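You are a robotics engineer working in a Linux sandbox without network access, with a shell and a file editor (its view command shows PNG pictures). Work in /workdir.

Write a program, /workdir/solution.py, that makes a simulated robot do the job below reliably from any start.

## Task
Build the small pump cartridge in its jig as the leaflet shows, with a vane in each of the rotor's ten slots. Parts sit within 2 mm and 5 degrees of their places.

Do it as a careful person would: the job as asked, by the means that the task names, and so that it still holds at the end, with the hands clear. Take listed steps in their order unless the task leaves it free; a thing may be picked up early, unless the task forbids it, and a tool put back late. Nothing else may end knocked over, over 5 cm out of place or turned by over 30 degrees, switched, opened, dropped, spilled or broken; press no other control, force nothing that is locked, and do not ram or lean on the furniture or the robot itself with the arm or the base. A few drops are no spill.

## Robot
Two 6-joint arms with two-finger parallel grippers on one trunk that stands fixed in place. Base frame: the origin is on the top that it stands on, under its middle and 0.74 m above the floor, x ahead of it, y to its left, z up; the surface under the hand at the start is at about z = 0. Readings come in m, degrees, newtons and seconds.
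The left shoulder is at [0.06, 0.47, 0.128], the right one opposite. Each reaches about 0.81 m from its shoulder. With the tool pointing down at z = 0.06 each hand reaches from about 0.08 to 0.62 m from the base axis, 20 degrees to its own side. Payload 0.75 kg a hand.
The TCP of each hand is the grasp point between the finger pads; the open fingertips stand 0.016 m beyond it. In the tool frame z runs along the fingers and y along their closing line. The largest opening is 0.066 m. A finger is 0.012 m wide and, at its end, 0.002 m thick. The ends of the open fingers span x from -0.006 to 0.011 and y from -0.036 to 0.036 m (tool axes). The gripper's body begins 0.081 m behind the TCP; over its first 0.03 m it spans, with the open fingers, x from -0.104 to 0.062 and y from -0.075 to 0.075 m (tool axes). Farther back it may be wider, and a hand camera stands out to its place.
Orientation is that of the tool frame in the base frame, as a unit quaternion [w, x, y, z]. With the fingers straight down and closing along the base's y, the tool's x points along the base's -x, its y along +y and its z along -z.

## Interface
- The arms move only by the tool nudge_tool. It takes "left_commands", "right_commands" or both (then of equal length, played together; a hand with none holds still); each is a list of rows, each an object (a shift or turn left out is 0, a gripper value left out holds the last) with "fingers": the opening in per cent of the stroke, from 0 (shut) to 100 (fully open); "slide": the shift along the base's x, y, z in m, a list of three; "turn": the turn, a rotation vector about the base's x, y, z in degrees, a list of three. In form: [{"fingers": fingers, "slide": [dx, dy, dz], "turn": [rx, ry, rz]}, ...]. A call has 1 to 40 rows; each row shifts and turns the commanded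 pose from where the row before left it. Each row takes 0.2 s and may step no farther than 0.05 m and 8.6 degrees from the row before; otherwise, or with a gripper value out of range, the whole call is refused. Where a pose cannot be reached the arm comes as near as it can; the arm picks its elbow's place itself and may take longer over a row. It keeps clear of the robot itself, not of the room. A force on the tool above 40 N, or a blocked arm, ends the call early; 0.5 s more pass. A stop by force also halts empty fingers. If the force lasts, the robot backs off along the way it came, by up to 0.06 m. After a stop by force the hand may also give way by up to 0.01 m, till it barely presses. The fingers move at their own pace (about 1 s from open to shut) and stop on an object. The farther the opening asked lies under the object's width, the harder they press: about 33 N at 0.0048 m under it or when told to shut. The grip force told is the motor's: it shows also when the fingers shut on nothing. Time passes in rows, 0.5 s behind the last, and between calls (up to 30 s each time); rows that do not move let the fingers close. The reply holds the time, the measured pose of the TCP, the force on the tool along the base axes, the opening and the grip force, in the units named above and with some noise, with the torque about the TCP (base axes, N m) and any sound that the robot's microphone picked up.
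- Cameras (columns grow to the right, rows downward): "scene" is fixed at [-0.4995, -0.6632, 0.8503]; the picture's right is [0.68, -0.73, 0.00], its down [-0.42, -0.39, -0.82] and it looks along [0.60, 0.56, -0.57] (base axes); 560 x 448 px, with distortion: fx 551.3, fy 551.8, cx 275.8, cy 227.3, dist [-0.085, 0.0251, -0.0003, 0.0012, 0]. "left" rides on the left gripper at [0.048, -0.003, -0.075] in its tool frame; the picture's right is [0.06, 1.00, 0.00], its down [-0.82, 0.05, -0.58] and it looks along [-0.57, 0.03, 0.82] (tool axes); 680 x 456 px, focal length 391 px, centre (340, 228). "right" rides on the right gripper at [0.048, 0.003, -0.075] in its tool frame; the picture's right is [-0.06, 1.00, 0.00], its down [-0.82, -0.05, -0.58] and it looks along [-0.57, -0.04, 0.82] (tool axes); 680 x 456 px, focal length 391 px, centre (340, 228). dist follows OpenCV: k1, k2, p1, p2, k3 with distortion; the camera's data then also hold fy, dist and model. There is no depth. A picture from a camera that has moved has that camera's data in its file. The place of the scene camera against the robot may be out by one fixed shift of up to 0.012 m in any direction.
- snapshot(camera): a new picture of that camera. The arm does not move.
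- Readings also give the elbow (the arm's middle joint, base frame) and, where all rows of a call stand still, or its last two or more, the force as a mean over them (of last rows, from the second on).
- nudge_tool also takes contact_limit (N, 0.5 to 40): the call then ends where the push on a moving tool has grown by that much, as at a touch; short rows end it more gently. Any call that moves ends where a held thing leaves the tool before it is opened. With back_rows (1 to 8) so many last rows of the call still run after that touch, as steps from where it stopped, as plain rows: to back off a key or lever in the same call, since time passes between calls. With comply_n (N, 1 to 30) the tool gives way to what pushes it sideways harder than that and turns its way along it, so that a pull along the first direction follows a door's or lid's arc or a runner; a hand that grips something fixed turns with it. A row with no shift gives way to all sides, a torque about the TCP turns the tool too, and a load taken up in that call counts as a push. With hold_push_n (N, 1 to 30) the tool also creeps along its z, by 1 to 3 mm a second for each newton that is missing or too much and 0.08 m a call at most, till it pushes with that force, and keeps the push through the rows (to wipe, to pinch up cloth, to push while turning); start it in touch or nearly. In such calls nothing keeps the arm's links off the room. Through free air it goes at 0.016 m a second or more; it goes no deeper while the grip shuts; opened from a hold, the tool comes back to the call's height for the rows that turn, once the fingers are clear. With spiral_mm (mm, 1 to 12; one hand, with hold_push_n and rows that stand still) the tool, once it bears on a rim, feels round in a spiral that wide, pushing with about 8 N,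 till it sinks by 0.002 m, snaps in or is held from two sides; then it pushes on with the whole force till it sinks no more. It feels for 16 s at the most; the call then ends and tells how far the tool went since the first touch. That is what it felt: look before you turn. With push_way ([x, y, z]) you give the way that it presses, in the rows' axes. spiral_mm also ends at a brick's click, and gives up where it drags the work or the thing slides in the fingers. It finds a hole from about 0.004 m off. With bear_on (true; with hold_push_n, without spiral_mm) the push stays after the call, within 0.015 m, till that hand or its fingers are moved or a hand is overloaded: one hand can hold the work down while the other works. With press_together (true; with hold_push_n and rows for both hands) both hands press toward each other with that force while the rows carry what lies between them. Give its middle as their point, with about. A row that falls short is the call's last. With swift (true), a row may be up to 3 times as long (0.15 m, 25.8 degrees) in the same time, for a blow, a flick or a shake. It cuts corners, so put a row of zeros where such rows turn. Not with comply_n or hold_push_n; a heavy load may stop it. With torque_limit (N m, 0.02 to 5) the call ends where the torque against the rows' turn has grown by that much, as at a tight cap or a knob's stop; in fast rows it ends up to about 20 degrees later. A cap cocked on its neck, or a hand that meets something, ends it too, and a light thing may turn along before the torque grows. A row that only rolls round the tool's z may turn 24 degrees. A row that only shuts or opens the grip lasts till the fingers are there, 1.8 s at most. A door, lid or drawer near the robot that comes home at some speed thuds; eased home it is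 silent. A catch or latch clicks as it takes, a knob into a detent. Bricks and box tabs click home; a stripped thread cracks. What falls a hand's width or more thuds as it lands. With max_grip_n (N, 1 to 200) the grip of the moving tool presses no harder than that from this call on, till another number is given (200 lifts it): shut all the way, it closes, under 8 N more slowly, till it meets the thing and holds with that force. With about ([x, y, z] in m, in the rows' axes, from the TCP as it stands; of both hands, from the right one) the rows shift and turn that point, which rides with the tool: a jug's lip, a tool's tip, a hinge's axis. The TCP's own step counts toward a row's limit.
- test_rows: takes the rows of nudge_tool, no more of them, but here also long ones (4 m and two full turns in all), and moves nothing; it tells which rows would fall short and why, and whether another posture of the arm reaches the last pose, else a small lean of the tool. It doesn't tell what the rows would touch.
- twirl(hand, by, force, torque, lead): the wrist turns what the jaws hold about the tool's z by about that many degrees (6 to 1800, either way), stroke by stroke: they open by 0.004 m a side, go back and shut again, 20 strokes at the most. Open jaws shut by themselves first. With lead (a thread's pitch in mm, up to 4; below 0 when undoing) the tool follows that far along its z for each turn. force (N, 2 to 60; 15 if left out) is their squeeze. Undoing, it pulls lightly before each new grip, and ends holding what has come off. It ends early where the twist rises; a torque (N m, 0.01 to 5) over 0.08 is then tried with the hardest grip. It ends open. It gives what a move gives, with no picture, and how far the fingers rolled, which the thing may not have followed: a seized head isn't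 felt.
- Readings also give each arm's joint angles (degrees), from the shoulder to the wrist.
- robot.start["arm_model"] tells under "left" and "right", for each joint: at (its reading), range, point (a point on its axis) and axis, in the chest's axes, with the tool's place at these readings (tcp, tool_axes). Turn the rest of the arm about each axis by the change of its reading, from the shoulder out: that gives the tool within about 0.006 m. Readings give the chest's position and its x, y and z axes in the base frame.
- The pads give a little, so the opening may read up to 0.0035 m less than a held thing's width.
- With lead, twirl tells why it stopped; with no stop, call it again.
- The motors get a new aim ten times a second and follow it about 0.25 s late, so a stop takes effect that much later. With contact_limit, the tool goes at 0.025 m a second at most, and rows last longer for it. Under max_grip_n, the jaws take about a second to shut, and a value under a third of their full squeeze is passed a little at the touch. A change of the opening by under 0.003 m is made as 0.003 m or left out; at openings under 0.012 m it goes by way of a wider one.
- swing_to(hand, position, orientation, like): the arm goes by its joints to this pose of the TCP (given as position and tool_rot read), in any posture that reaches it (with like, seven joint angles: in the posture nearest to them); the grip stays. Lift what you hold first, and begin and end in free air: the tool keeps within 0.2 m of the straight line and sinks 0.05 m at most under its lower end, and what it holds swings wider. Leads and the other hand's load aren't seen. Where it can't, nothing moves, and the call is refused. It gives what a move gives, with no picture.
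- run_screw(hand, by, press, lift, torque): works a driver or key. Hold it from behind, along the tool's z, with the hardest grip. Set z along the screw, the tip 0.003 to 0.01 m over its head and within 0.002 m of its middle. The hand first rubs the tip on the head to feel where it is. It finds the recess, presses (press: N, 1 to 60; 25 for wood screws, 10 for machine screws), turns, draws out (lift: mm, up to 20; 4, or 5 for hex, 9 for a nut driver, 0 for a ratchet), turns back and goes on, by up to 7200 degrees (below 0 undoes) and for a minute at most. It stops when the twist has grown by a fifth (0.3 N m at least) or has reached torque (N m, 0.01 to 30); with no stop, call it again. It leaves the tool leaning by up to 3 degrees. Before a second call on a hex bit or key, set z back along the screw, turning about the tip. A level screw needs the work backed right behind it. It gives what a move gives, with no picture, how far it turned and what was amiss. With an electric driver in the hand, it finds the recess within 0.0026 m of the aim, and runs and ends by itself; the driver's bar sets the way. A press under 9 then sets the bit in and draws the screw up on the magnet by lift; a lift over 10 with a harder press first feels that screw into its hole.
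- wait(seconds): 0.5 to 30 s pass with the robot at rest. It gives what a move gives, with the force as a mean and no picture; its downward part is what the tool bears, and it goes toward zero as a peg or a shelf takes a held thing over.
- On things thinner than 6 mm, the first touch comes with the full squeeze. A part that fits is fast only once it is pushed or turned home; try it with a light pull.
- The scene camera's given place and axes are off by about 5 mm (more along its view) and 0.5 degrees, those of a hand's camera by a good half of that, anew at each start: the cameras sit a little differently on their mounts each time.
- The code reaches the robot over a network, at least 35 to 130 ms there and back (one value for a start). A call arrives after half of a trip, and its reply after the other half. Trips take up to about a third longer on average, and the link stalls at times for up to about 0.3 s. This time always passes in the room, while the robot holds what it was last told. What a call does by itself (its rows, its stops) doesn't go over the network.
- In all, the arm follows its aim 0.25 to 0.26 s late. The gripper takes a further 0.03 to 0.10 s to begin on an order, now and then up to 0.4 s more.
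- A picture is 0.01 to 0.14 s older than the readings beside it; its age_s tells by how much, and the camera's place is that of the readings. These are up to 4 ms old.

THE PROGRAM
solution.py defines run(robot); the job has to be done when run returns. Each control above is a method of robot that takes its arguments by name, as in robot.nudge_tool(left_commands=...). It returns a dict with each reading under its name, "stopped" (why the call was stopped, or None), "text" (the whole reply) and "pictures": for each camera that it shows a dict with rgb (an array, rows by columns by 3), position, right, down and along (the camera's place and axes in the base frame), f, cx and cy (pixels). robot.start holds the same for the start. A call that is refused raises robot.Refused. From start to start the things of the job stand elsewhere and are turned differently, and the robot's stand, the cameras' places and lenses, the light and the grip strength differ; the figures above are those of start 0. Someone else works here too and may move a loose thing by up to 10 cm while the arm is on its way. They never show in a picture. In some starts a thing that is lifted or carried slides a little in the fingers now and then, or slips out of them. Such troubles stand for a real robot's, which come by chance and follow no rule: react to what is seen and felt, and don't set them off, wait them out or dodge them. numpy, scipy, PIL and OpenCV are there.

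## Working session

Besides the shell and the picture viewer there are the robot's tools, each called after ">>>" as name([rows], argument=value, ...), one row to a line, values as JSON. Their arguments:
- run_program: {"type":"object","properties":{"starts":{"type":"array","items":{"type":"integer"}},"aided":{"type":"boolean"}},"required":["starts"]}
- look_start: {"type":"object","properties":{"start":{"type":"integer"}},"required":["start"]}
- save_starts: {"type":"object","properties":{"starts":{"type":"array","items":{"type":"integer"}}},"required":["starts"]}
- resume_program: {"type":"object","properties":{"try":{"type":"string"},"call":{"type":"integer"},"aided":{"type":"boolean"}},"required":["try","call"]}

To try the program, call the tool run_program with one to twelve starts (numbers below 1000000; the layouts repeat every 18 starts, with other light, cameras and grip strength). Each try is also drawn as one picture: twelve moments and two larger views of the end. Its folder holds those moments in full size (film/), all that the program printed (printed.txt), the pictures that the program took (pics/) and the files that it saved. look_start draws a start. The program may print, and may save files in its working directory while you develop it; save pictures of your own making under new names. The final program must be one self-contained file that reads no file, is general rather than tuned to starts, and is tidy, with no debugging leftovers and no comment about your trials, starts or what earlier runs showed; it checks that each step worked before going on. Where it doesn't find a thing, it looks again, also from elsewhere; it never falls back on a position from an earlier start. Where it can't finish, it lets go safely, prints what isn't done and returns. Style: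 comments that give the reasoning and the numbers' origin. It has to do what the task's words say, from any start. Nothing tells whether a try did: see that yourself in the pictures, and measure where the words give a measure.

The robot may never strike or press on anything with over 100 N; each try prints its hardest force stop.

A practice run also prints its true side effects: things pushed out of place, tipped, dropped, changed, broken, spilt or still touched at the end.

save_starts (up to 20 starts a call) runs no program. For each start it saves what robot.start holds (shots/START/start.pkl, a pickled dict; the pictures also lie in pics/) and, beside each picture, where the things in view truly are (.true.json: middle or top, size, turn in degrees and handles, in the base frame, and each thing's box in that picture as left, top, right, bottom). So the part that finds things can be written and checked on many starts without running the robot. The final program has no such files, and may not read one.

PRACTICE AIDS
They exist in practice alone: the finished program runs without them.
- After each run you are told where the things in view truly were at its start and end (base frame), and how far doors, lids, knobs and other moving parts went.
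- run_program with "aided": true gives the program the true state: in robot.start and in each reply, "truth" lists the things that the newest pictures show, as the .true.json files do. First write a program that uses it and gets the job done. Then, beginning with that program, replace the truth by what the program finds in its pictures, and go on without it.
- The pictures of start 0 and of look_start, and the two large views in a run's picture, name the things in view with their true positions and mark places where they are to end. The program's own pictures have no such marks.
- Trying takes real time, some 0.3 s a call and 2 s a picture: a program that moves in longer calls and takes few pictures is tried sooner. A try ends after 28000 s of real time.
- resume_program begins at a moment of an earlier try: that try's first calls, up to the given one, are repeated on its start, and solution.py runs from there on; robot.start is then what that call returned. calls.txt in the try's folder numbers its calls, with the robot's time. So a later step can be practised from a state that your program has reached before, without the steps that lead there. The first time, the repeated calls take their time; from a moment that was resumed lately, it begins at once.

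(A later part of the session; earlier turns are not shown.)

```bash
cd /workdir; cat src/a_head.py src/b_shapes.py | grep -v '#D$'
```

```text
"""Builds the small pump cartridge: rotor, cam ring, ten vanes, inlet cover.

Lengths are in mm and angles in degrees; poses are 4x4 matrices in the base frame.
"""
import copy
from collections import namedtuple
from contextlib import contextmanager
from itertools import product, starmap

import cv2
import numpy as np
from scipy.optimize import least_squares
from scipy.spatial.transform import Rotation

UP = np.array([0.0, 0.0, 1.0])


class Trouble(Exception):
    """A step that could not be done."""


class Slip(Trouble):
    """What a hand held has left it."""


class Halt(Trouble):
    """A move was ended by force. The command then falls back to where the arm is, and a loaded arm sags."""


@contextmanager
def tolerating(subject):
    """Tells what went wrong and goes on, so that the caller can try again."""
    try:
        yield
    except Trouble as trouble:
        print(f"{subject}: {trouble}.")


# ---------------------------------------------------------------- poses

def rot(vector):
    """Rotation matrix of a rotation vector in degrees."""
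    return cv2.Rodrigues(np.radians(np.asarray(vector, float)))[0]


def rotvec(matrix):
    return Rotation.from_matrix(matrix[:3, :3]).as_rotvec(degrees=True)


def pose(place=(0, 0, 0), axes=None):
    T = np.eye(4)
    T[:3, 3] = place
    if axes is not None:
        T[:3, :3] = axes
    return T


def level(place, yaw):
    """An upright pose."""
    return pose(place, rot(UP * yaw))


def inv(T):
    return pose(-T[:3, :3].T @ T[:3, 3], T[:3, :3].T)


def apply(T, points):
    return np.asarray(points, float) @ T[:3, :3].T + T[:3, 3]


def nudged(T, twist):
    """T shifted by twist[:3] and turned about its own origin by twist[3:], along the outer axes."""
    return pose(T[:3, 3] + twist[:3], rot(twist[3:]) @ T[:3, :3])


def twist_to(T, goal):
    """The twist with which nudged() takes T to goal."""
    return np.r_[goal[:3, 3] - T[:3, 3], rotvec(goal[:3, :3] @ T[:3, :3].T)]


def raised(T, height):
    return pose(T[:3, 3] + UP * height, T[:3, :3])


def at_height(T, height):
    return raised(T, height - T[2, 3])


def backed(T, height):
    """A tool pose drawn back along the fingers till it is that much higher. However the tool
    leans, what lay between them then stays in its camera's picture."""
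    return T @ pose(UP * height / T[2, 2])


def upright(T):
    return level(T[:3, 3], yaw_of(T))


def yaw_of(T):
    return np.degrees(np.arctan2(T[1, 0] - T[0, 1], T[0, 0] + T[1, 1]))


def tilt_of(T):
    return np.degrees(np.arccos(np.clip(T[2, 2], -1, 1)))


def wrap(angle, period=360.0):
    return (angle + period / 2) % period - period / 2


def polar(radius, angle, z=0.0):
    return np.array([radius * np.cos(np.radians(angle)), radius * np.sin(np.radians(angle)), z])


def bearing(vector):
    return np.degrees(np.arctan2(vector[1], vector[0]))


def norm(vector):
    return float(np.linalg.norm(vector))


def unit(vectors):
    return vectors / np.maximum(np.linalg.norm(vectors, axis=-1, keepdims=True), 1e-9)


def pointing_down(yaw, lean=0.0):
    """Tool axes with the fingers down. The camera then looks along the bearing yaw;
    a positive lean swings the fingertips back under it, so that it looks more steeply."""
    return rot(UP * yaw) @ rot([0, 180 + lean, 0])


# ---------------------------------------------------------------- what the things look like
# All sizes were measured in close pictures from many sides. Each thing has its origin in
# the middle of its underside; x runs through the dowel pins (or their holes, or a slot).

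JIG_TOP = 14.0
PLATE_TOP = 32.0
SHAFT_TOP = 73.0
PIN_TOP = 75.0
PIN_X = 38.8
BODY = 34.0                       # height of the rotor, the ring and the vanes
STACK_TOP = PLATE_TOP + BODY
ROTOR_RADIUS = 31.0
SLOT_PITCH = 36.0
SLOT_FOOT = 20.7                  # radius at which a slot begins
RING_RADIUS = 46.0
RING_BORE = (31.7, 34.5)          # half axes of the cam
BOSS_RADIUS, BOSS_TOP = 18.3, 28.0
VANE_WIDTH, VANE_THICKNESS = 9.6, 2.8
BLOCK_TOP, POCKET_DEPTH = 16.0, 12.0
POCKETS = [np.array([x, y, BLOCK_TOP - POCKET_DEPTH]) for x in (-19.0, 19.0) for y in (-60.0, -30.0, 0.0, 30.0, 60.0)]
BOLT_HOLES = [polar(40.0, angle)[:2] for angle in (48, 132, 228, 312)]
PIN_HOLES = [(-PIN_X, 0.0), (PIN_X, 0.0)]
FINGERTIP = np.array([3.5, 0.0, 15.3])   # middle of the pads' end, in the tool frame

# edges: rows of (point, tangent, dark), where dark is 1 if the left side is the darker one,
#     -1 if the right side is, and 0 if that depends on the light
# posts: upright cylinders (x, y, radius, from z, to z), whose outline depends on the viewer
# solid: tells which points lie inside, so that hidden edges are left out
# faces: heights of the edges that are seen from anywhere above, used in searching
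# period: the turn after which the thing looks the same
Shape = namedtuple("Shape", "name edges posts solid faces period")


def cam_radius(angle):
    return 1 / norm(polar(1, angle)[:2] / RING_BORE)


def arc(radius, z, centre=(0, 0), span=(0, 360), dark=0, spacing=2.0):
    """Edge samples on a level circle or ellipse, anticlockwise."""
    a, b = np.broadcast_to(radius, 2)
    count = max(3, int(np.radians(span[1] - span[0]) * a / spacing))
    t = np.radians(span[0] + (span[1] - span[0]) * (np.arange(count) + 0.5) / count)
    points = np.c_[centre[0] + a * np.cos(t), centre[1] + b * np.sin(t), np.full(count, z)]
    return np.c_[points, unit(np.c_[-a * np.sin(t), b * np.cos(t), 0 * t]), np.full(count, dark)]


def line(start, end, dark=0, spacing=2.0):
    start, way = np.array(start, float), np.subtract(end, start)
    count = max(2, int(norm(way) / spacing))
    points = start + np.outer((np.arange(count) + 0.5) / count, way)
    return np.c_[points, np.tile(unit(way), (count, 1)), np.full(count, dark)]


def rectangle(half_x, half_y, z, corner, dark=0, spacing=2.0):
    """The four sides of a level rectangle without its corners, anticlockwise."""
    sides = [line([half_x, corner - half_y, z], [half_x, half_y - corner, z], dark, spacing),
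             line([half_x - corner, half_y, z], [corner - half_x, half_y, z], dark, spacing)]
    return repeated(sides, (0, 180))


def moved(edges, T):
    return np.c_[apply(T, edges[:, :3]), edges[:, 3:6] @ T[:3, :3].T, edges[:, 6]]


def repeated(pieces, angles):
    return np.vstack([moved(np.vstack(pieces), level((0, 0, 0), angle)) for angle in angles])


def in_post(points, radius, top, centre=(0, 0), bottom=-1.0):
    """Solids are kept 0.3 mm small, so that they do not hide their own edges."""
    x, y, z = np.moveaxis(points, -1, 0)
    return (np.hypot(x - centre[0], y - centre[1]) < radius - 0.3) & (z > bottom) & (z < top - 0.3)


def in_box(points, half_x, half_y, top):
    x, y, z = np.moveaxis(points, -1, 0)
    return (abs(x) < half_x - 0.3) & (abs(y) < half_y - 0.3) & (z > 0.3) & (z < top - 0.3)


def plate_shape():
    port = [arc(34.3, PLATE_TOP, span=(25, 65), dark=1), arc(31.3, PLATE_TOP, span=(25, 65), dark=-1),
            arc(1.5, PLATE_TOP, polar(32.8, 64.9), (95, 215), dark=1),
            arc(1.5, PLATE_TOP, polar(32.8, 25.1), (235, 355), dark=1)]
    edges = [arc(45.66, PLATE_TOP, spacing=3), arc(6.24, SHAFT_TOP), repeated(port, (0, 90, 180, 270))]
    edges += [arc(2.08, PLATE_TOP, hole, dark=1, spacing=1.3) for hole in BOLT_HOLES]
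    edges += [arc(1.6, PIN_TOP, pin, spacing=1.2) for pin in PIN_HOLES]
    posts = [(0, 0, 8.64, PLATE_TOP + 3, SHAFT_TOP - 3)]
    posts += [(x, y, 2.41, PLATE_TOP + 3, PIN_TOP - 2) for x, y in PIN_HOLES]

    def solid(p):
        return (in_post(p, RING_RADIUS - 0.3, PLATE_TOP) | in_post(p, 8.4, SHAFT_TOP - 1)
                | in_post(abs(p), 2.2, PIN_TOP - 1, PIN_HOLES[1]))
    return Shape("plate", np.vstack(edges), posts, solid, (PLATE_TOP,), 180)


def foot_shape():
    return Shape("foot", rectangle(51.7, 64.7, JIG_TOP, corner=12), [], lambda p: in_box(p, 51.7, 64.7, JIG_TOP),
                 (JIG_TOP,), 180)


def jig_shape():
    """The plate with the jig's foot. The plate can turn in it, so this is only for finding it."""
    return PLATE._replace(name="jig", edges=np.vstack([PLATE.edges, FOOT.edges[::2]]), faces=(JIG_TOP, PLATE_TOP))


def rotor_shape():
    half = 1.9
    sector = [arc(30.65, BODY, span=(5, 31)), arc(ROTOR_RADIUS, 0, span=(5, 31), spacing=4),
              line([SLOT_FOOT, 1.4, BODY], [SLOT_FOOT, -1.4, BODY], spacing=0.9),
              line([SLOT_FOOT + 0.7, -half, BODY], [30, -half, BODY], spacing=1.2),
              line([30, half, BODY], [SLOT_FOOT + 0.7, half, BODY], spacing=1.2)]
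    edges = np.vstack([arc(9.5, BODY), repeated(sector, np.arange(10) * SLOT_PITCH)])
    return Shape("rotor", edges, [(0, 0, ROTOR_RADIUS, 2, BODY - 2)],
                 lambda p: in_post(p, ROTOR_RADIUS - 0.3, BODY), (BODY,), SLOT_PITCH)


def ring_shape():
    edges = [arc(45.6, BODY, spacing=3), arc(RING_RADIUS, 0, spacing=5),
             arc((32.4, 35.15), BODY, spacing=3), arc(RING_BORE, 0, spacing=5)]
    edges += [arc(2.8, BODY, hole, dark=1, spacing=1.2) for hole in BOLT_HOLES + PIN_HOLES]

    def solid(p):
        in_bore = np.hypot(p[..., 0] / RING_BORE[0], p[..., 1] / RING_BORE[1]) < 1.02
        return in_post(p, RING_RADIUS - 0.3, BODY) & ~in_bore
    return Shape("ring", np.vstack(edges), [(0, 0, RING_RADIUS, 2, BODY - 2)], solid, (BODY,), 180)


def filled_ring_shape():
    """The ring round the rotor: the gap between them is nearly black, and hides the bore's wall."""
    edges = [arc(45.6, BODY, spacing=3), arc(RING_RADIUS, 0, spacing=5), arc((31.9, 34.7), BODY - 0.5, dark=1)]
    edges += [arc(2.4, BODY - 0.4, hole, dark=1, spacing=1.2) for hole in BOLT_HOLES]
    edges += [arc(2.8, BODY, hole, spacing=1.2) for hole in PIN_HOLES]
    return RING._replace(edges=np.vstack(edges), solid=lambda p: in_post(p, RING_RADIUS - 0.3, BODY - 0.8))


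def cover_shape():
    top, notch_x, notch_y = 12.0, 13.8, 34.7
    half = [arc(45.7, top, span=(-70, 70), spacing=3), arc(RING_RADIUS, 0, span=(-70, 70), spacing=5),
            line([-12, notch_y, top], [12, notch_y, top])]
    half += [line([x, notch_y + 0.5, top], [x, 43, top], spacing=1.4) for x in (-notch_x, notch_x)]
    edges = [repeated(half, (0, 180)), arc(BOSS_RADIUS - 0.3, BOSS_TOP, spacing=3),
             arc(BOSS_RADIUS, top, spacing=4), arc(11.0, BOSS_TOP, spacing=3), arc(9.0, BOSS_TOP, spacing=3)]
    edges += [arc(2.8, top, hole, dark=1, spacing=1.2) for hole in BOLT_HOLES + PIN_HOLES]

    def solid(p):
        in_notch = (abs(p[..., 0]) < notch_x + 0.3) & (abs(p[..., 1]) > notch_y - 0.3)
        return in_post(p, RING_RADIUS - 0.3, top) & ~in_notch | in_post(p, BOSS_RADIUS - 0.3, BOSS_TOP)
    return Shape("cover", np.vstack(edges), [(0, 0, BOSS_RADIUS, top + 1, BOSS_TOP - 1)], solid,
                 (top, BOSS_TOP), 180)


def block_shape():
    mouth = rectangle(5.75, 2.5, BLOCK_TOP, corner=0.6)
    edges = [rectangle(36, 77, BLOCK_TOP, corner=7, spacing=3), rectangle(36, 77, 0, corner=7, dark=1, spacing=4)]
    edges += [moved(mouth, pose([x, y, 0])) for x, y, _ in POCKETS]
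    return Shape("block", np.vstack(edges), [], lambda p: in_box(p, 36, 77, BLOCK_TOP), (BLOCK_TOP,), 180)


def vane_shape(length, width):
    x, y = length / 2, width / 2
    edges = [rectangle(x, y, z, corner=0.4, spacing=0.6) for z in (0, BODY)]
    edges += [line([i, j, 1], [i, j, BODY - 1], spacing=1.5) for i in (-x, x) for j in (-y, y)]
    return Shape("vane", np.vstack(edges), [], lambda p: in_box(p, x, y, BODY), (BODY,), 180)


def lying_shape():
    """A vane on its face. Its ends get as many samples as its sides, or any two long edges would pass for it."""
    x, y, top = BODY / 2, VANE_WIDTH / 2 - 0.2, VANE_THICKNESS
    ends = [line([x, 0.6 - y, z], [x, y - 0.6, z], spacing=0.4) for z in (0, top)]
    sides = [line([x - 0.6, y, z], [0.6 - x, y, z], spacing=1.5) for z in (0, top)]
    return Shape("vane", repeated(ends + sides, (0, 180)), [], lambda p: in_box(p, x, y, top), (top,), 180)


def combined(bodies):
    """One shape for upright bodies (shape, pose) that sit on each other, the uppermost last."""
    edges = np.vstack([moved(shape.edges, T) for shape, T in bodies])
    posts = [(*apply(T, [x, y, 0])[:2], radius, low + T[2, 3], high + T[2, 3])
             for shape, T in bodies for x, y, radius, low, high in shape.posts]
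    top, seat = bodies[-1]
    return Shape("jig", edges, posts, lambda p: np.any([shape.solid(apply(inv(T), p)) for shape, T in bodies], 0),
                 tuple(z + seat[2, 3] for z in top.faces), 180)


def finger_corners(opening, side):
    """Corners of a finger's outline as its own camera sees it, in the tool frame."""
    corners = np.array([[-17.93, 4.56, -30.0], [-1.52, 0, 15.3], [8.48, 0, 15.3], [8.48, 1.55, 15.3],
                        [14.39, 15.33, -15.0]])
    return (corners + [0, opening / 2, 0]) * [1, side, 1]


def finger_shape(opening):
    edges = []
    for side in (-1, 1):
        corners = finger_corners(opening, side)
        for a, b, spacing in zip(corners, corners[1:], (1.6, 0.6, 0.5, 1.2)):
            edges.append(line(a + 0.12 * (b - a), b - 0.12 * (b - a), dark=-side, spacing=spacing))
    return Shape("fingers", np.vstack(edges), [], lambda p: np.zeros(p.shape[:-1], bool), (), 360)


PLATE, FOOT, ROTOR, RING, COVER = plate_shape(), foot_shape(), rotor_shape(), ring_shape(), cover_shape()
JIG, FILLED_RING, BLOCK = jig_shape(), filled_ring_shape(), block_shape()
# The fingers close along a vane's y: on its faces, or, where it has to be picked up, on its edges.
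VANE, EDGEWISE = vane_shape(VANE_WIDTH, VANE_THICKNESS), vane_shape(VANE_THICKNESS, VANE_WIDTH)
LYING = lying_shape()
```

```bash
cd /workdir; cat src/c_vision.py | grep -v '#D$'
```

```text
# ---------------------------------------------------------------- finding things in a picture

Sighting = namedtuple("Sighting", "pose score seen")   # score: how well the edges agree, 0 to 1
# How many pixels to each side a fit looks for an edge, round by round; WIDE may start 4 mm off.
NARROW, WIDE = (6, 4, 3, 2, 2), (16, 12, 8, 6, 4, 3, 2, 2)


def best_of(shape, sightings):
    """One that is mostly hidden counts for less."""
    return max(sightings, key=lambda s: s.score * min(1.0, s.seen / (0.4 * len(shape.edges))),
               default=Sighting(None, 0.0, 0))


def has_room(shape, T, others):
    """Whether a thing could lie so, rather than in the bench or in other bodies."""
    core = apply(T, shape.edges[:, :3] * [0.97, 0.97, 0.6] + UP * 0.2 * shape.faces[-1])
    return core[:, 2].min() > -5 and all(other.solid(apply(inv(place), core)).mean() < 0.2 for other, place in others)


class View:
    """A picture from a hand's camera, with the pose of that camera."""

    def __init__(self, picture, tool, mount, opening):
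        self.rgb = picture["rgb"].astype(np.float32)
        self.smooth = cv2.GaussianBlur(self.rgb, (0, 0), 0.7)
        self.focal = picture["f"]
        self.middle = np.array([picture["cx"], picture["cy"]]) - 0.5
        self.size = np.array(self.rgb.shape[1::-1])
        self.tool, self.mount = tool, mount
        self.free = np.ones(self.rgb.shape[:2], np.uint8)
        if opening is not None:
            self.mask_fingers(opening)

    @property
    def camera(self):
        return self.tool @ self.mount

    def foreseen(self, tool):
        """The same view from another pose of the tool, to tell what would be seen from there."""
        view = copy.copy(self)
        view.tool = tool
        return view

    def mask_fingers(self, opening):
        """Each finger hides a wedge, and its carriage all that lies beside and below that."""
        for side in (-1, 1):
            corners = finger_corners(opening, side)
            outline = self.project(apply(self.tool, corners))
            root = outline[-2] + 1.9 * (outline[-1] - outline[-2])
            outward = 900 * unit(self.project(apply(self.tool, corners[-1] + [0, side, 0])) - outline[-1])
            polygon = np.vstack([outline[1] + 3 * (outline[0] - outline[1]), outline[1:-1], root,
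                                 root + outward, root + outward + [0, 900]])
            cv2.fillPoly(self.free, [np.round(polygon).astype(np.int32)], 0)
        self.free = cv2.erode(self.free, np.ones((5, 5), np.uint8))

    def project(self, points):
        local = apply(inv(self.camera), points)
        return local[..., :2] / np.maximum(local[..., 2:], 1.0) * self.focal + self.middle

    def shows(self, pixels, border=3):
        inside = ((pixels > border) & (pixels < self.size - 1 - border)).all(-1)
        column, row = np.moveaxis(np.clip(pixels, 0, self.size - 1).astype(int), -1, 0)
        return inside & (self.free[row, column] > 0)

    def colours(self, pixels, picture=None):
        pixels = pixels.astype(np.float32)
        return cv2.remap(self.smooth if picture is None else picture, pixels[..., 0], pixels[..., 1],
                         cv2.INTER_CUBIC, borderMode=cv2.BORDER_REPLICATE)

    def unhidden(self, points, bodies):
        """Which points have a clear line to the camera past the bodies (shape, pose)."""
        ways = unit(self.camera[:3, 3] - points)
        clear = self.shows(self.project(points))
        for shape, T in bodies:
            first = np.maximum(((apply(T, UP * 20) - points) * ways).sum(1) - 55, 0)
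            rays = points[:, None] + (first[:, None] + np.r_[1.2, 2, 3, 4.5, 6:110:2])[..., None] * ways[:, None]
            clear[clear] = ~shape.solid(apply(inv(T), rays[clear])).any(1)
        return clear

    def outline(self, shape, T, others=()):
        """The edge samples that should be seen: their points in the thing's frame, their
        pixels, the direction to their left in the picture and their dark side."""
        edges = [shape.edges]
        eye = apply(inv(T), self.camera[:3, 3])
        for x, y, radius, low, high in shape.posts:
            way = eye[:2] - (x, y)
            spread = np.degrees(np.arccos(min(1.0, radius / norm(way))))
            for angle in bearing(way) + np.array([-spread, spread]):
                foot = polar(radius, angle) + (x, y, 0)
                edges.append(line(foot + UP * low, foot + UP * high, spacing=3))
        edges = np.vstack(edges)
        edges = edges[self.unhidden(apply(T, edges[:, :3]), [(shape, T), *others])]
        pixels = self.project(apply(T, edges[:, :3]))
        along = unit(self.project(apply(T, edges[:, :3] + 0.1 * edges[:, 3:6])) - pixels)
        return edges[:, :3], pixels, along[:, ::-1] * [1, -1], edges[:, 6]

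    def nearest_edges(self, pixels, normals, dark, reach):
        """Offset and contrast of the best edge within reach pixels across each sample."""
        across = np.arange(-reach - 1, reach + 1.01, 0.5)
        spots = pixels[:, None] + across[:, None] * normals[:, None]
        colours = self.colours(spots)
        slope = colours[:, 2:] - colours[:, :-2]
        contrast = np.linalg.norm(slope, axis=2) * (slope.sum(2) * dark[:, None] <= 0)
        before, here, after = contrast[:, :-2], contrast[:, 1:-1], contrast[:, 2:]
        across = across[2:-2]
        peaks = (here >= before) & (here >= after) & self.shows(spots[:, 2:-2], 1)
        merit = np.sqrt(here) * peaks * np.exp(-0.5 * (across / (0.8 * reach)) ** 2)
        best = np.arange(len(pixels)), merit.argmax(1)
        bend = np.minimum(before[best] - 2 * here[best] + after[best], -1e-6)
        offset = across[best[1]] + 0.5 * np.clip(0.5 * (before[best] - after[best]) / bend, -0.5, 0.5)
        return offset, here[best] * (merit[best] > 0)

    def agreement(self, pixels, normals, dark):
        """The share of samples that lie on an edge of their own direction, less those across one."""
        offset, contrast = self.nearest_edges(pixels, normals, dark, 2.5)
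        spots = pixels + offset[:, None] * normals
        along = normals[:, ::-1] * [1, -1]
        sides = self.colours(spots[:, None] + 0.5 * np.stack([along, -along], 1))
        lengthwise = ((sides[:, 0] - sides[:, 1]) ** 2).sum(1)
        straight = (contrast ** 2 - lengthwise) / (contrast ** 2 + lengthwise + 25)
        return float(np.mean(straight * np.exp(-0.5 * offset ** 2)))

    def fit(self, shape, guess, slack, others=(), reaches=NARROW):
        """Pulls a thing's outline onto the picture's edges. slack holds how far the pose may
        lie from the guess: along and about the guess's own x, y and z."""
        T = guess
        stiffness = 1.0 / np.square(slack)
        for reach in reaches:
            points, pixels, normals, dark = self.outline(shape, T, others)
            if len(points) < 12:
                return Sighting(T, 0.0, 0)
            offset, contrast = self.nearest_edges(pixels, normals, dark, reach)
            found = pixels + offset[:, None] * normals
            trust = np.clip((contrast - 4) / 20, 0, 1)

            def misses(twist):
                return ((self.project(apply(guess @ nudged(np.eye(4), twist), points)) - found) * normals).sum(1)
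            twist = twist_to(np.eye(4), inv(guess) @ T)
            miss = misses(twist)
            slopes = np.column_stack([(misses(twist + step) - miss) / 0.01 for step in 0.01 * np.eye(6)])
            change = np.zeros(6)
            for scale in (reach / 2, reach / 4, reach / 5):
                weighted = slopes.T * (trust / (1 + ((miss + slopes @ change) / scale) ** 2))
                change = -np.linalg.solve(weighted @ slopes + np.diag(stiffness), weighted @ miss + stiffness * twist)
            T = guess @ nudged(np.eye(4), twist + change)
        points, pixels, normals, dark = self.outline(shape, T, others)
        if len(points) < 12:
            return Sighting(T, 0.0, 0)
        return Sighting(T, self.agreement(pixels, normals, dark), len(points))

    def edge_directions(self, frame, z, grid):
        """The picture as seen from straight above on one plane, reduced to the direction of
        its edges: a complex number of twice that angle, so that either polarity counts."""
        x, y = np.meshgrid(grid, grid)
        pixels = self.project(apply(frame, np.dstack([x, y, np.full(x.shape, z)])))
        distance = norm(apply(frame, UP * z) - self.camera[:3, 3])
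        blurred = cv2.GaussianBlur(self.rgb, (0, 0), max(0.6, 0.45 * (grid[1] - grid[0]) * self.focal / distance))
        plan = self.colours(pixels, blurred)
        slope = (cv2.Sobel(plan, -1, 1, 0) + 1j * cv2.Sobel(plan, -1, 0, 1)) / 8
        shown = cv2.erode(self.shows(pixels).astype(np.uint8), np.ones((3, 3), np.uint8))
        return (slope ** 2).sum(2) / ((abs(slope) ** 2).sum(2) + 40) * shown

    def search(self, shape, frame, radius, yaws, count=1, cell=1.2):
        """The likeliest poses, each with its merit, of a thing that stands on the frame's plane
        within radius of its origin, by correlating edge directions."""
        half = int((radius + np.hypot(*shape.edges[:, :2].T).max()) / cell) + 2
        size = cv2.getOptimalDFTSize(2 * half)
        grid = (np.arange(size) - half) * cell
        spectra = [np.fft.fft2(self.edge_directions(frame, z, grid)) for z in shape.faces]
        scores = []
        for yaw in yaws:
            total = 0
            for z, spectrum in zip(shape.faces, spectra):
                edges = moved(shape.edges[shape.edges[:, 2] == z], level((0, 0, 0), yaw))
                kernel = np.zeros((size, size), np.complex64)
                column, row = np.round(edges[:, :2].T / cell).astype(int)
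                np.add.at(kernel, (row, column), -(edges[:, 3] + 1j * edges[:, 4]) ** 2)
                total = total + spectrum * np.fft.fft2(kernel).conj()
            scores.append(np.fft.ifft2(total).real)
        best, best_yaw = np.max(scores, 0), np.argmax(scores, 0)
        best[np.hypot(*np.meshgrid(grid, grid)) > radius] = 0
        poses = []
        for _ in range(count):
            row, column = np.unravel_index(best.argmax(), best.shape)
            poses.append((best[row, column], frame @ level((grid[column], grid[row], 0), yaws[best_yaw[row, column]])))
            best[np.hypot(*np.meshgrid(grid - grid[column], grid - grid[row])) < 12] = 0
        return poses

    def find(self, shape, frame, radius, slack, yaw_range=180, others=(), count=1, cell=1.2, reaches=NARROW):
        """Search, then fit; the best sighting."""
        reach = min(yaw_range, shape.period / 2)
        yaws = np.linspace(-reach, reach, 2 * int(reach / 3.5) + 1)
        return best_of(shape, [self.fit(shape, guess, slack, others, reaches)
                               for _, guess in self.search(shape, frame, radius, yaws, count, cell)])

    def find_askew(self, shape, centre, radius, heights, others):
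        """Finds a round part that may lie on something or lean on it. Its circles alone
        pick the likely heights and tilts; only for those is its turn searched."""
        circles = shape._replace(edges=repeated([shape.edges], np.arange(12) * shape.period / 12))
        tilts = [polar(tilt, 360 * i / count) for tilt, count in ((0, 1), (9, 6), (18, 10), (28, 14), (40, 16))
                 for i in range(count)]
        guesses = [guess for height in heights for tilt in tilts
                   for guess in self.search(circles, pose((*centre[:2], height), rot(tilt)), radius, [0], 2, 2.0)]
        picked = []
        for _, guess in sorted(guesses, key=lambda pair: -pair[0]):
            # Seen edge-on, the top would pass for any straight line.
            facing = unit(self.camera[:3, 3] - apply(guess, UP * shape.faces[-1])) @ guess[:3, 2]
            if len(picked) < 20 and facing > 0.35 and has_room(shape, guess, others):
                picked += [guess] * (sum(norm((guess - T)[:3, 3]) < 20 for T in picked) < 5)
        sightings = [self.find(shape, T, 4, [10, 10, 15, 10, 10, 10], others=others) for T in picked]
        return best_of(shape, [s for s in sightings if has_room(shape, s.pose, others)])
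```

```bash
cd /workdir; cat src/d_arm.py | grep -v '#D$'
```

```text
# ---------------------------------------------------------------- the arms

JOINTS = [0, 1, 3, 4, 5, 6]       # of the seven readings, the third belongs to no joint
STROKE = 66.0
TRAVEL_HEIGHT = 150.0             # of the TCP: whatever hangs from it then clears the pins by 25 mm
# Friction: a moving joint trails its command by this much, and rests while the command is nearer.
PLAY = np.array([0.18, 0.63, 0.45, 0.22, 0.28, 0.32])
BASE_LIMIT = 77.5                 # turned a degree less than this, an arm meets the robot's body
HAND_MIDDLE = -117 * UP           # in the tool frame: where the weight of the wrist, the hand and a part acts
# The gripper's rail, bracket and camera in the tool frame, as the other hand's camera shows them.
GRIPPER_BODY = np.array([[x, y, -81] for x in (-22, 22) for y in range(-75, 76, 25)]
                        + [[x, y, -102] for x in (-104, -75, -45) for y in (-40, 0, 40)]
                        + [[x, y, z] for x, z in ((44, -68), (64, -80)) for y in (-15, 15)])


def gripper_hull(opening):
    """Points on the outside of the gripper and its fingers, in the tool frame."""
    fingers = [[x, side * (opening / 2 + y), z] for side in (-1, 1)
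               for x, y, z in ((-2, 2, 15), (9, 2, 15), (-12, 15, -15), (14, 15, -15), (-20, 35, -45), (22, 35, -45))]
    return np.vstack([GRIPPER_BODY, fingers])


class Chain:
    """An arm's kinematics."""

    def __init__(self, model, chest):
        self.home = np.array(model["at"])[JOINTS]
        self.limits = np.array(model["range"])[JOINTS]
        self.limits[0, 1] = BASE_LIMIT
        self.limits[2, 0] += 33   # this bend in the elbow keeps 15 mm of reach in hand for the command's lead
        self.points = np.array(model["point"])[JOINTS] * 1000 + chest
        self.axes = unit(np.array(model["axis"])[JOINTS])
        self.tool = pose(np.array(model["tcp"]) * 1000 + chest,
                         Rotation.from_matrix(np.array(model["tool_axes"]).T).as_matrix())
        self.shoulder = self.points[1]

    def forward(self, angles):
        """The tool's pose and its Jacobian."""
        T, points, axes = np.eye(4), [], []
        for point, axis, change in zip(self.points, self.axes, angles - self.home):
            points.append(apply(T, point))
            axes.append(T[:3, :3] @ axis)
            turn = rot(axis * change)
            T = T @ pose(point - turn @ point, turn)
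        T = T @ self.tool
        return T, np.vstack([np.radians(np.cross(axes, T[:3, 3] - np.array(points))).T, np.transpose(axes)])

    def solve(self, goal):
        """Joint angles for a pose in the elbow-up posture, or None if it is out of reach."""
        angles = np.array([bearing(goal[:3, 3] - self.shoulder) * self.axes[0, 2], 0, 80, 0, 100, 0])
        T, jacobian = self.forward(angles)
        angles[5] += wrap(yaw_of(goal @ inv(T))) * np.sign(jacobian[5, 5])
        for _ in range(16):
            T, jacobian = self.forward(angles)
            miss = twist_to(T, goal)
            if norm(miss) < 0.01:
                return np.r_[angles[:5], wrap(angles[5])]
            change = np.linalg.solve(jacobian.T @ jacobian + 1e-3 * np.eye(6), jacobian.T @ miss)
            angles += change * min(1.0, 25 / abs(change).max())
        return None

    def margin(self, angles):
        """Degrees to the nearest joint limit."""
        return min((angles - self.limits[:, 0]).min(), (self.limits[:, 1] - angles).min())


class Arm:
    """One arm with its camera. self.pose is the TCP's reading, corrected by the joint offsets
    found so far. Every move is sent as the difference between a goal and that pose, so sag and
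    friction make the arm stop short rather than overshoot."""

    def __init__(self, robot, side):
        self.robot, self.side = robot, side
        self.sign = 1 if side == "left" else -1
        self.chain = Chain(robot.start["arm_model"][side], np.array(robot.start["chest position"]) * 1000)
        self.offsets, self.mount_known = np.zeros(6), False
        self.jig = None           # where this arm, once calibrated, sees the jig; the two differ by up to 25 mm
        self.holding = 0.0        # the opening, while something is held
        self.lead = np.zeros(6)   # how far each joint's command is ahead of it, apart from the sag
        self.ahead = np.zeros(6)  # the rows sent since it was last zeroed, less the way that the tool went
        self.shunned = []         # poses that it failed to get to
        along = unit(np.array([-0.5738, 0.0345 * self.sign, 0.8183]))
        down = unit(np.cross(along, [0.06 * self.sign, 0.9982, 0]))
        self.mount = pose([47.6, -2.9 * self.sign, -75.7], np.array([np.cross(down, along), down, along]).T)
        self.note(robot.start)
        self.calibrate_mount(robot.start["pictures"][side])

    def note(self, reply):
        w, x, y, z = reply[f"{self.side}_tool_rot"]
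        self.reading = pose(np.array(reply[f"{self.side}_position"]) * 1000,
                            Rotation.from_quat([x, y, z, w]).as_matrix())
        self.angles = np.array(reply[f"{self.side}_joint angles"])[JOINTS]
        self.opening = reply[f"{self.side}_gripper_width"] * 1000
        self.force = np.array(reply[f"{self.side}_force"])
        self.halted = reply["stopped"]
        self.stopped = self.halted or next((reply[key] for key in reply if "out of reach" in key), None)

    def corrected(self, reading, angles, offsets):
        return reading @ inv(self.chain.forward(angles)[0]) @ self.chain.forward(angles + offsets)[0]

    @property
    def pose(self):
        return self.corrected(self.reading, self.angles, self.offsets)

    # ------------------------------------------------------------ moving

    def in_joints(self, twists):
        return np.linalg.solve(self.chain.forward(self.angles)[1], np.transpose(twists)).T

    def play(self, twists, opening=None, rest=1):
        """Sends one row for each twist, then some that stand still while the arm catches up."""
        rows = [{"slide": (twist[:3] / 1000).tolist(), "turn": twist[3:].tolist()} for twist in twists]
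        rows += [{} for _ in range(rest)]
        if opening is not None:
            rows[0]["fingers"] = float(np.clip(100 * opening / STROKE, 0, 100))
            self.holding = 0.0
        before = self.reading
        for first in range(0, len(rows), 40):
            try:
                self.note(self.robot.nudge_tool(**{f"{self.side}_commands": rows[first:first + 40]}))
            except self.robot.Refused as refusal:
                raise Trouble(f"a move was refused: {refusal}") from refusal
            if self.stopped:
                break
        twists, went = np.reshape(twists, (-1, 6)), twist_to(before, self.reading)
        self.track_lead(self.in_joints(twists), self.in_joints(went))
        self.ahead = np.zeros(6) if self.stopped else self.ahead + twists.sum(0) - went
        if self.opening < 0.6 * self.holding:
            self.holding = 0.0
            raise Slip("it slipped out of the fingers")
        if self.halted:
            raise Halt(self.halted)

    def track_lead(self, steps, went):
        """Over a short move the readings tell the lead; over a long one the sag changes too much."""
        if self.stopped:
            self.lead = np.zeros(6)
        elif abs(steps).sum(0).max() < 3:
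            lead = np.clip(self.lead + steps.sum(0) - went, -1.2 * PLAY, 1.2 * PLAY)
            self.lead = np.where(abs(went) > 0.25, (lead + PLAY * np.sign(went)) / 2, lead)
        else:
            for step in steps:
                self.lead = np.clip(self.lead + step, -PLAY, PLAY)

    def slack(self, twist):
        """The row that takes up the play of those joints that the twist is going to move."""
        wanted = self.in_joints(twist)
        way = np.sign(wanted)
        missing = way * np.maximum(PLAY - way * self.lead, 0) * np.minimum(abs(wanted) / 0.12, 1)
        return self.chain.forward(self.angles)[1] @ missing

    def creep(self, twist, step=3.0):
        """A short, straight move, slow enough for the arm not to swing on at its end."""
        count = int(max(norm(twist[:3]) / step, norm(twist[3:]) / 3)) + 1
        self.play([self.slack(twist)] + [twist / count] * count)

    @contextmanager
    def eased_afterwards(self):
        """Takes back the sideways push that some moves build up, so that the hand does not spring aside as it opens."""
        self.ahead = np.zeros(6)
        yield
        self.play([self.ahead * [-1, -1, 0, 0, 0, 0] / 3] * 3)

    def lift(self, height):
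        self.creep(np.r_[UP * max(height, 0), 0, 0, 0], step=6)

    def come_down(self, goal, tolerance, tries=6):
        """Steps down to a pose, correcting sideways on the way. Turning back up would cost the
        shoulder's whole play and shake the rest, so the pose may end a little low."""
        for _ in range(tries):
            miss = twist_to(self.pose, goal)
            if norm(miss[:2]) < tolerance and miss[2] > -1.5 and norm(miss[3:]) < 1:
                break
            miss[2] = min(0.0, miss[2] if miss[2] > -4 else 0.75 * miss[2])
            self.creep(miss)

    def angles_at(self, goal):
        """What the joints read when the tool is truly at a pose."""
        angles = self.chain.solve(goal)
        if angles is None:
            raise Trouble(f"the {self.side} arm cannot reach {np.round(goal[:3, 3])}")
        return angles - self.offsets

    def follow(self, poses):
        """Moves as from the first of the poses through the others. As the wrist rolls, the joints'
        offsets tilt the tool another way, so the rows go from reading to reading."""
        readings = [self.chain.forward(self.angles_at(T))[0] for T in poses]
        twists = list(map(twist_to, readings, readings[1:]))
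        self.play([self.slack(twists[0])] + twists)

    def go(self, *goals, speed=35.0, opening=None):
        """Legs through the goals, eased in and out. A short leg is straight. A long one swings as
        the joints do, which keeps them inside their ranges, but its height changes evenly."""
        path, angles = [self.reading], self.angles
        for end in map(self.angles_at, goals):
            here, there = path[-1], self.chain.forward(end)[0]
            rounding = twist_to(self.chain.forward(angles)[0], here)
            way = twist_to(here, there)
            count = int(1.5 * max(norm(way[:3]) / speed, max(norm(way[3:]), *abs(end - angles)[3:]) / 7)) + 1
            for t in np.arange(1, count + 1) / count:
                t = t * t * (3 - 2 * t)
                T = nudged(self.chain.forward(angles + t * (end - angles))[0], rounding * (1 - t))
                even = slice(0 if norm(way[:2]) < 40 else 2, 3)
                T[even, 3] = here[even, 3] + t * way[even]
                path.append(T)
            angles = end
        twists = []
        for a, b in zip(path, path[1:]):
            twist = twist_to(a, b)
            parts = int(max(norm(twist[:3]) / 49, norm(twist[3:]) / 8.4)) + 1
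            twists += [twist / parts] * parts
        self.play(twists, opening)

    def above(self, T):
        """Where to turn from going up to going across; a little lower if the arm cannot rise that far."""
        for height in (TRAVEL_HEIGHT, TRAVEL_HEIGHT - 20, TRAVEL_HEIGHT - 40):
            if height > T[2, 3] + 12 and self.margin(at_height(T, height)) > min(0, self.margin(T)) - 0.5:
                return at_height(T, height)
        return T

    def travel(self, goal, opening=None):
        """Up, across above everything on the bench, and down to the goal. At the edge of its
        reach the arm may break off a row; it then goes on from there."""
        for _ in range(4 * (self.chain.solve(goal) is not None)):
            here = self.pose
            corners = [corner for T in (here, goal) for corner in [self.above(T)] if corner is not T]
            if norm((goal - here)[:2, 3]) < 25 and norm(rotvec(goal @ inv(here))) < 20:
                corners = []
            try:
                self.go(*corners, goal, opening=opening)
            except Halt:
                self.lift((self.above(self.pose) - self.pose)[2, 3])
                continue
            if not self.stopped or norm((goal - self.pose)[:3, 3]) < 20:
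                return
        self.shunned.append(goal)
        raise Trouble(f"the {self.side} arm does not get there")

    def grip(self, opening):
        """Moves the fingers alone and waits until they stand still."""
        self.play([], opening, rest=2)
        for _ in range(4):
            before = self.opening
            self.play([], rest=1)
            if abs(self.opening - before) < 0.3:
                break

    def take_hold(self, width):
        """Shuts the fingers on something of about that width."""
        self.grip(0.0)
        if abs(self.opening - width) > min(3.0, 0.6 * width):
            raise Trouble(f"the fingers shut to {self.opening:.1f} mm instead of {width:.1f} mm")
        self.holding = self.opening

    def let_go(self, lift):
        """Opens just enough to come free, as other things may stand close by, and draws back.
        A hand that was pressing may jolt as it opens; the stop that follows takes the push away."""
        opening = max(14.0, self.opening + 11)
        try:
            self.grip(opening)
        except Halt:
            self.grip(opening)
        self.lift(lift)

    # ------------------------------------------------------------ choosing poses

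    def margin(self, goal):
        angles = self.chain.solve(goal)
        return -np.inf if angles is None else self.chain.margin(angles - self.offsets)

    def strain(self, goal, reach=np.inf):
        """How awkward a pose is for the joints; infinite if it is out of reach. With the elbow bent
        by under 50 degrees the hand wanders by several mm in small moves, and sooner under a load.
        reach is how far out the middle of the hand may be for the shoulder still to lift that load."""
        angles = self.chain.solve(goal)
        margin = 0 if angles is None else self.chain.margin(angles - self.offsets)
        if margin < 2.5:
            return np.inf
        stretch = max(0, (70 if reach < np.inf else 60) - angles[2])
        overload = max(0, norm((apply(goal, HAND_MIDDLE) - self.chain.shoulder)[:2]) - reach + 25)
        failures = sum(norm(twist_to(T, goal) * [1, 1, 0.3, 1, 1, 1]) < 30 for T in self.shunned)
        return (2 * max(0, 8 - margin) + 0.02 * abs(angles - self.angles).sum() + 0.1 * stretch ** 2
                + 0.05 * overload ** 2 + 80 * failures)

    def aimed_at(self, point, distance, yaw, lean):
        """The tool pose that shows a point in the free part of the picture, above the fingertips."""
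        axes = pointing_down(yaw, lean)
        ray = self.mount[:3, :3] @ unit(np.array([0, -0.2, 1]))
        return pose(point - axes @ (self.mount[:3, 3] + distance * ray), axes)

    # ------------------------------------------------------------ seeing

    def look(self):
        self.play([])   # a picture may be older than the readings, so stand still first
        picture = self.robot.snapshot(camera=self.side)["pictures"][self.side]
        if not self.mount_known and self.opening > STROKE - 1:
            self.calibrate_mount(picture)
        return View(picture, self.pose, self.mount, self.opening)

    def look_from(self, goal, opening):
        """A close view. Coming from farther out, where it sags more, the arm may arrive 30 mm high."""
        self.travel(goal, opening)
        if norm((goal - self.pose)[:3, 3]) > 10:
            self.come_down(goal, 0, tries=1)
        return self.look()

    def calibrate_mount(self, picture):
        """The camera sits some 2 mm differently each time; the open fingers' outline tells how."""
        view = View(picture, np.eye(4), self.mount, None)
        fingers = view.fit(finger_shape(self.opening), np.eye(4), [3, 3, 3, 0.25, 0.25, 0.25],
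                           reaches=(30, 20, 12, 8, 5, 3, 2, 2))
        if fingers.score > 0.8:
            self.mount, self.mount_known = inv(fingers.pose) @ self.mount, True

    def calibrate_joints(self, records):
        """Finds the joint offsets under which all sightings of one thing agree and show it level
        on the bench. A record is a reading, its joint angles and the thing in the tool frame.
        Returns the thing's pose."""
        def misses(x):
            errors = np.array([twist_to(level(x[6:9], x[9]), self.corrected(reading, angles, x[:6]) @ thing)
                               for reading, angles, thing in records])
            # Each term is scaled by its scatter: a sighting's, the offsets' and that of the bench's height.
            return np.r_[np.ravel(errors / [0.4, 0.4, 0.4, 0.3, 0.3, 0.2]), x[:6] / [1, 1, 1, 2, 2, 2], x[8] / 4]
        first = records[0][0] @ records[0][2]
        x = least_squares(misses, np.r_[self.offsets, first[:3, 3], yaw_of(first)], loss="soft_l1").x
        self.offsets = x[:6]
        return level(x[6:9], x[9])
```

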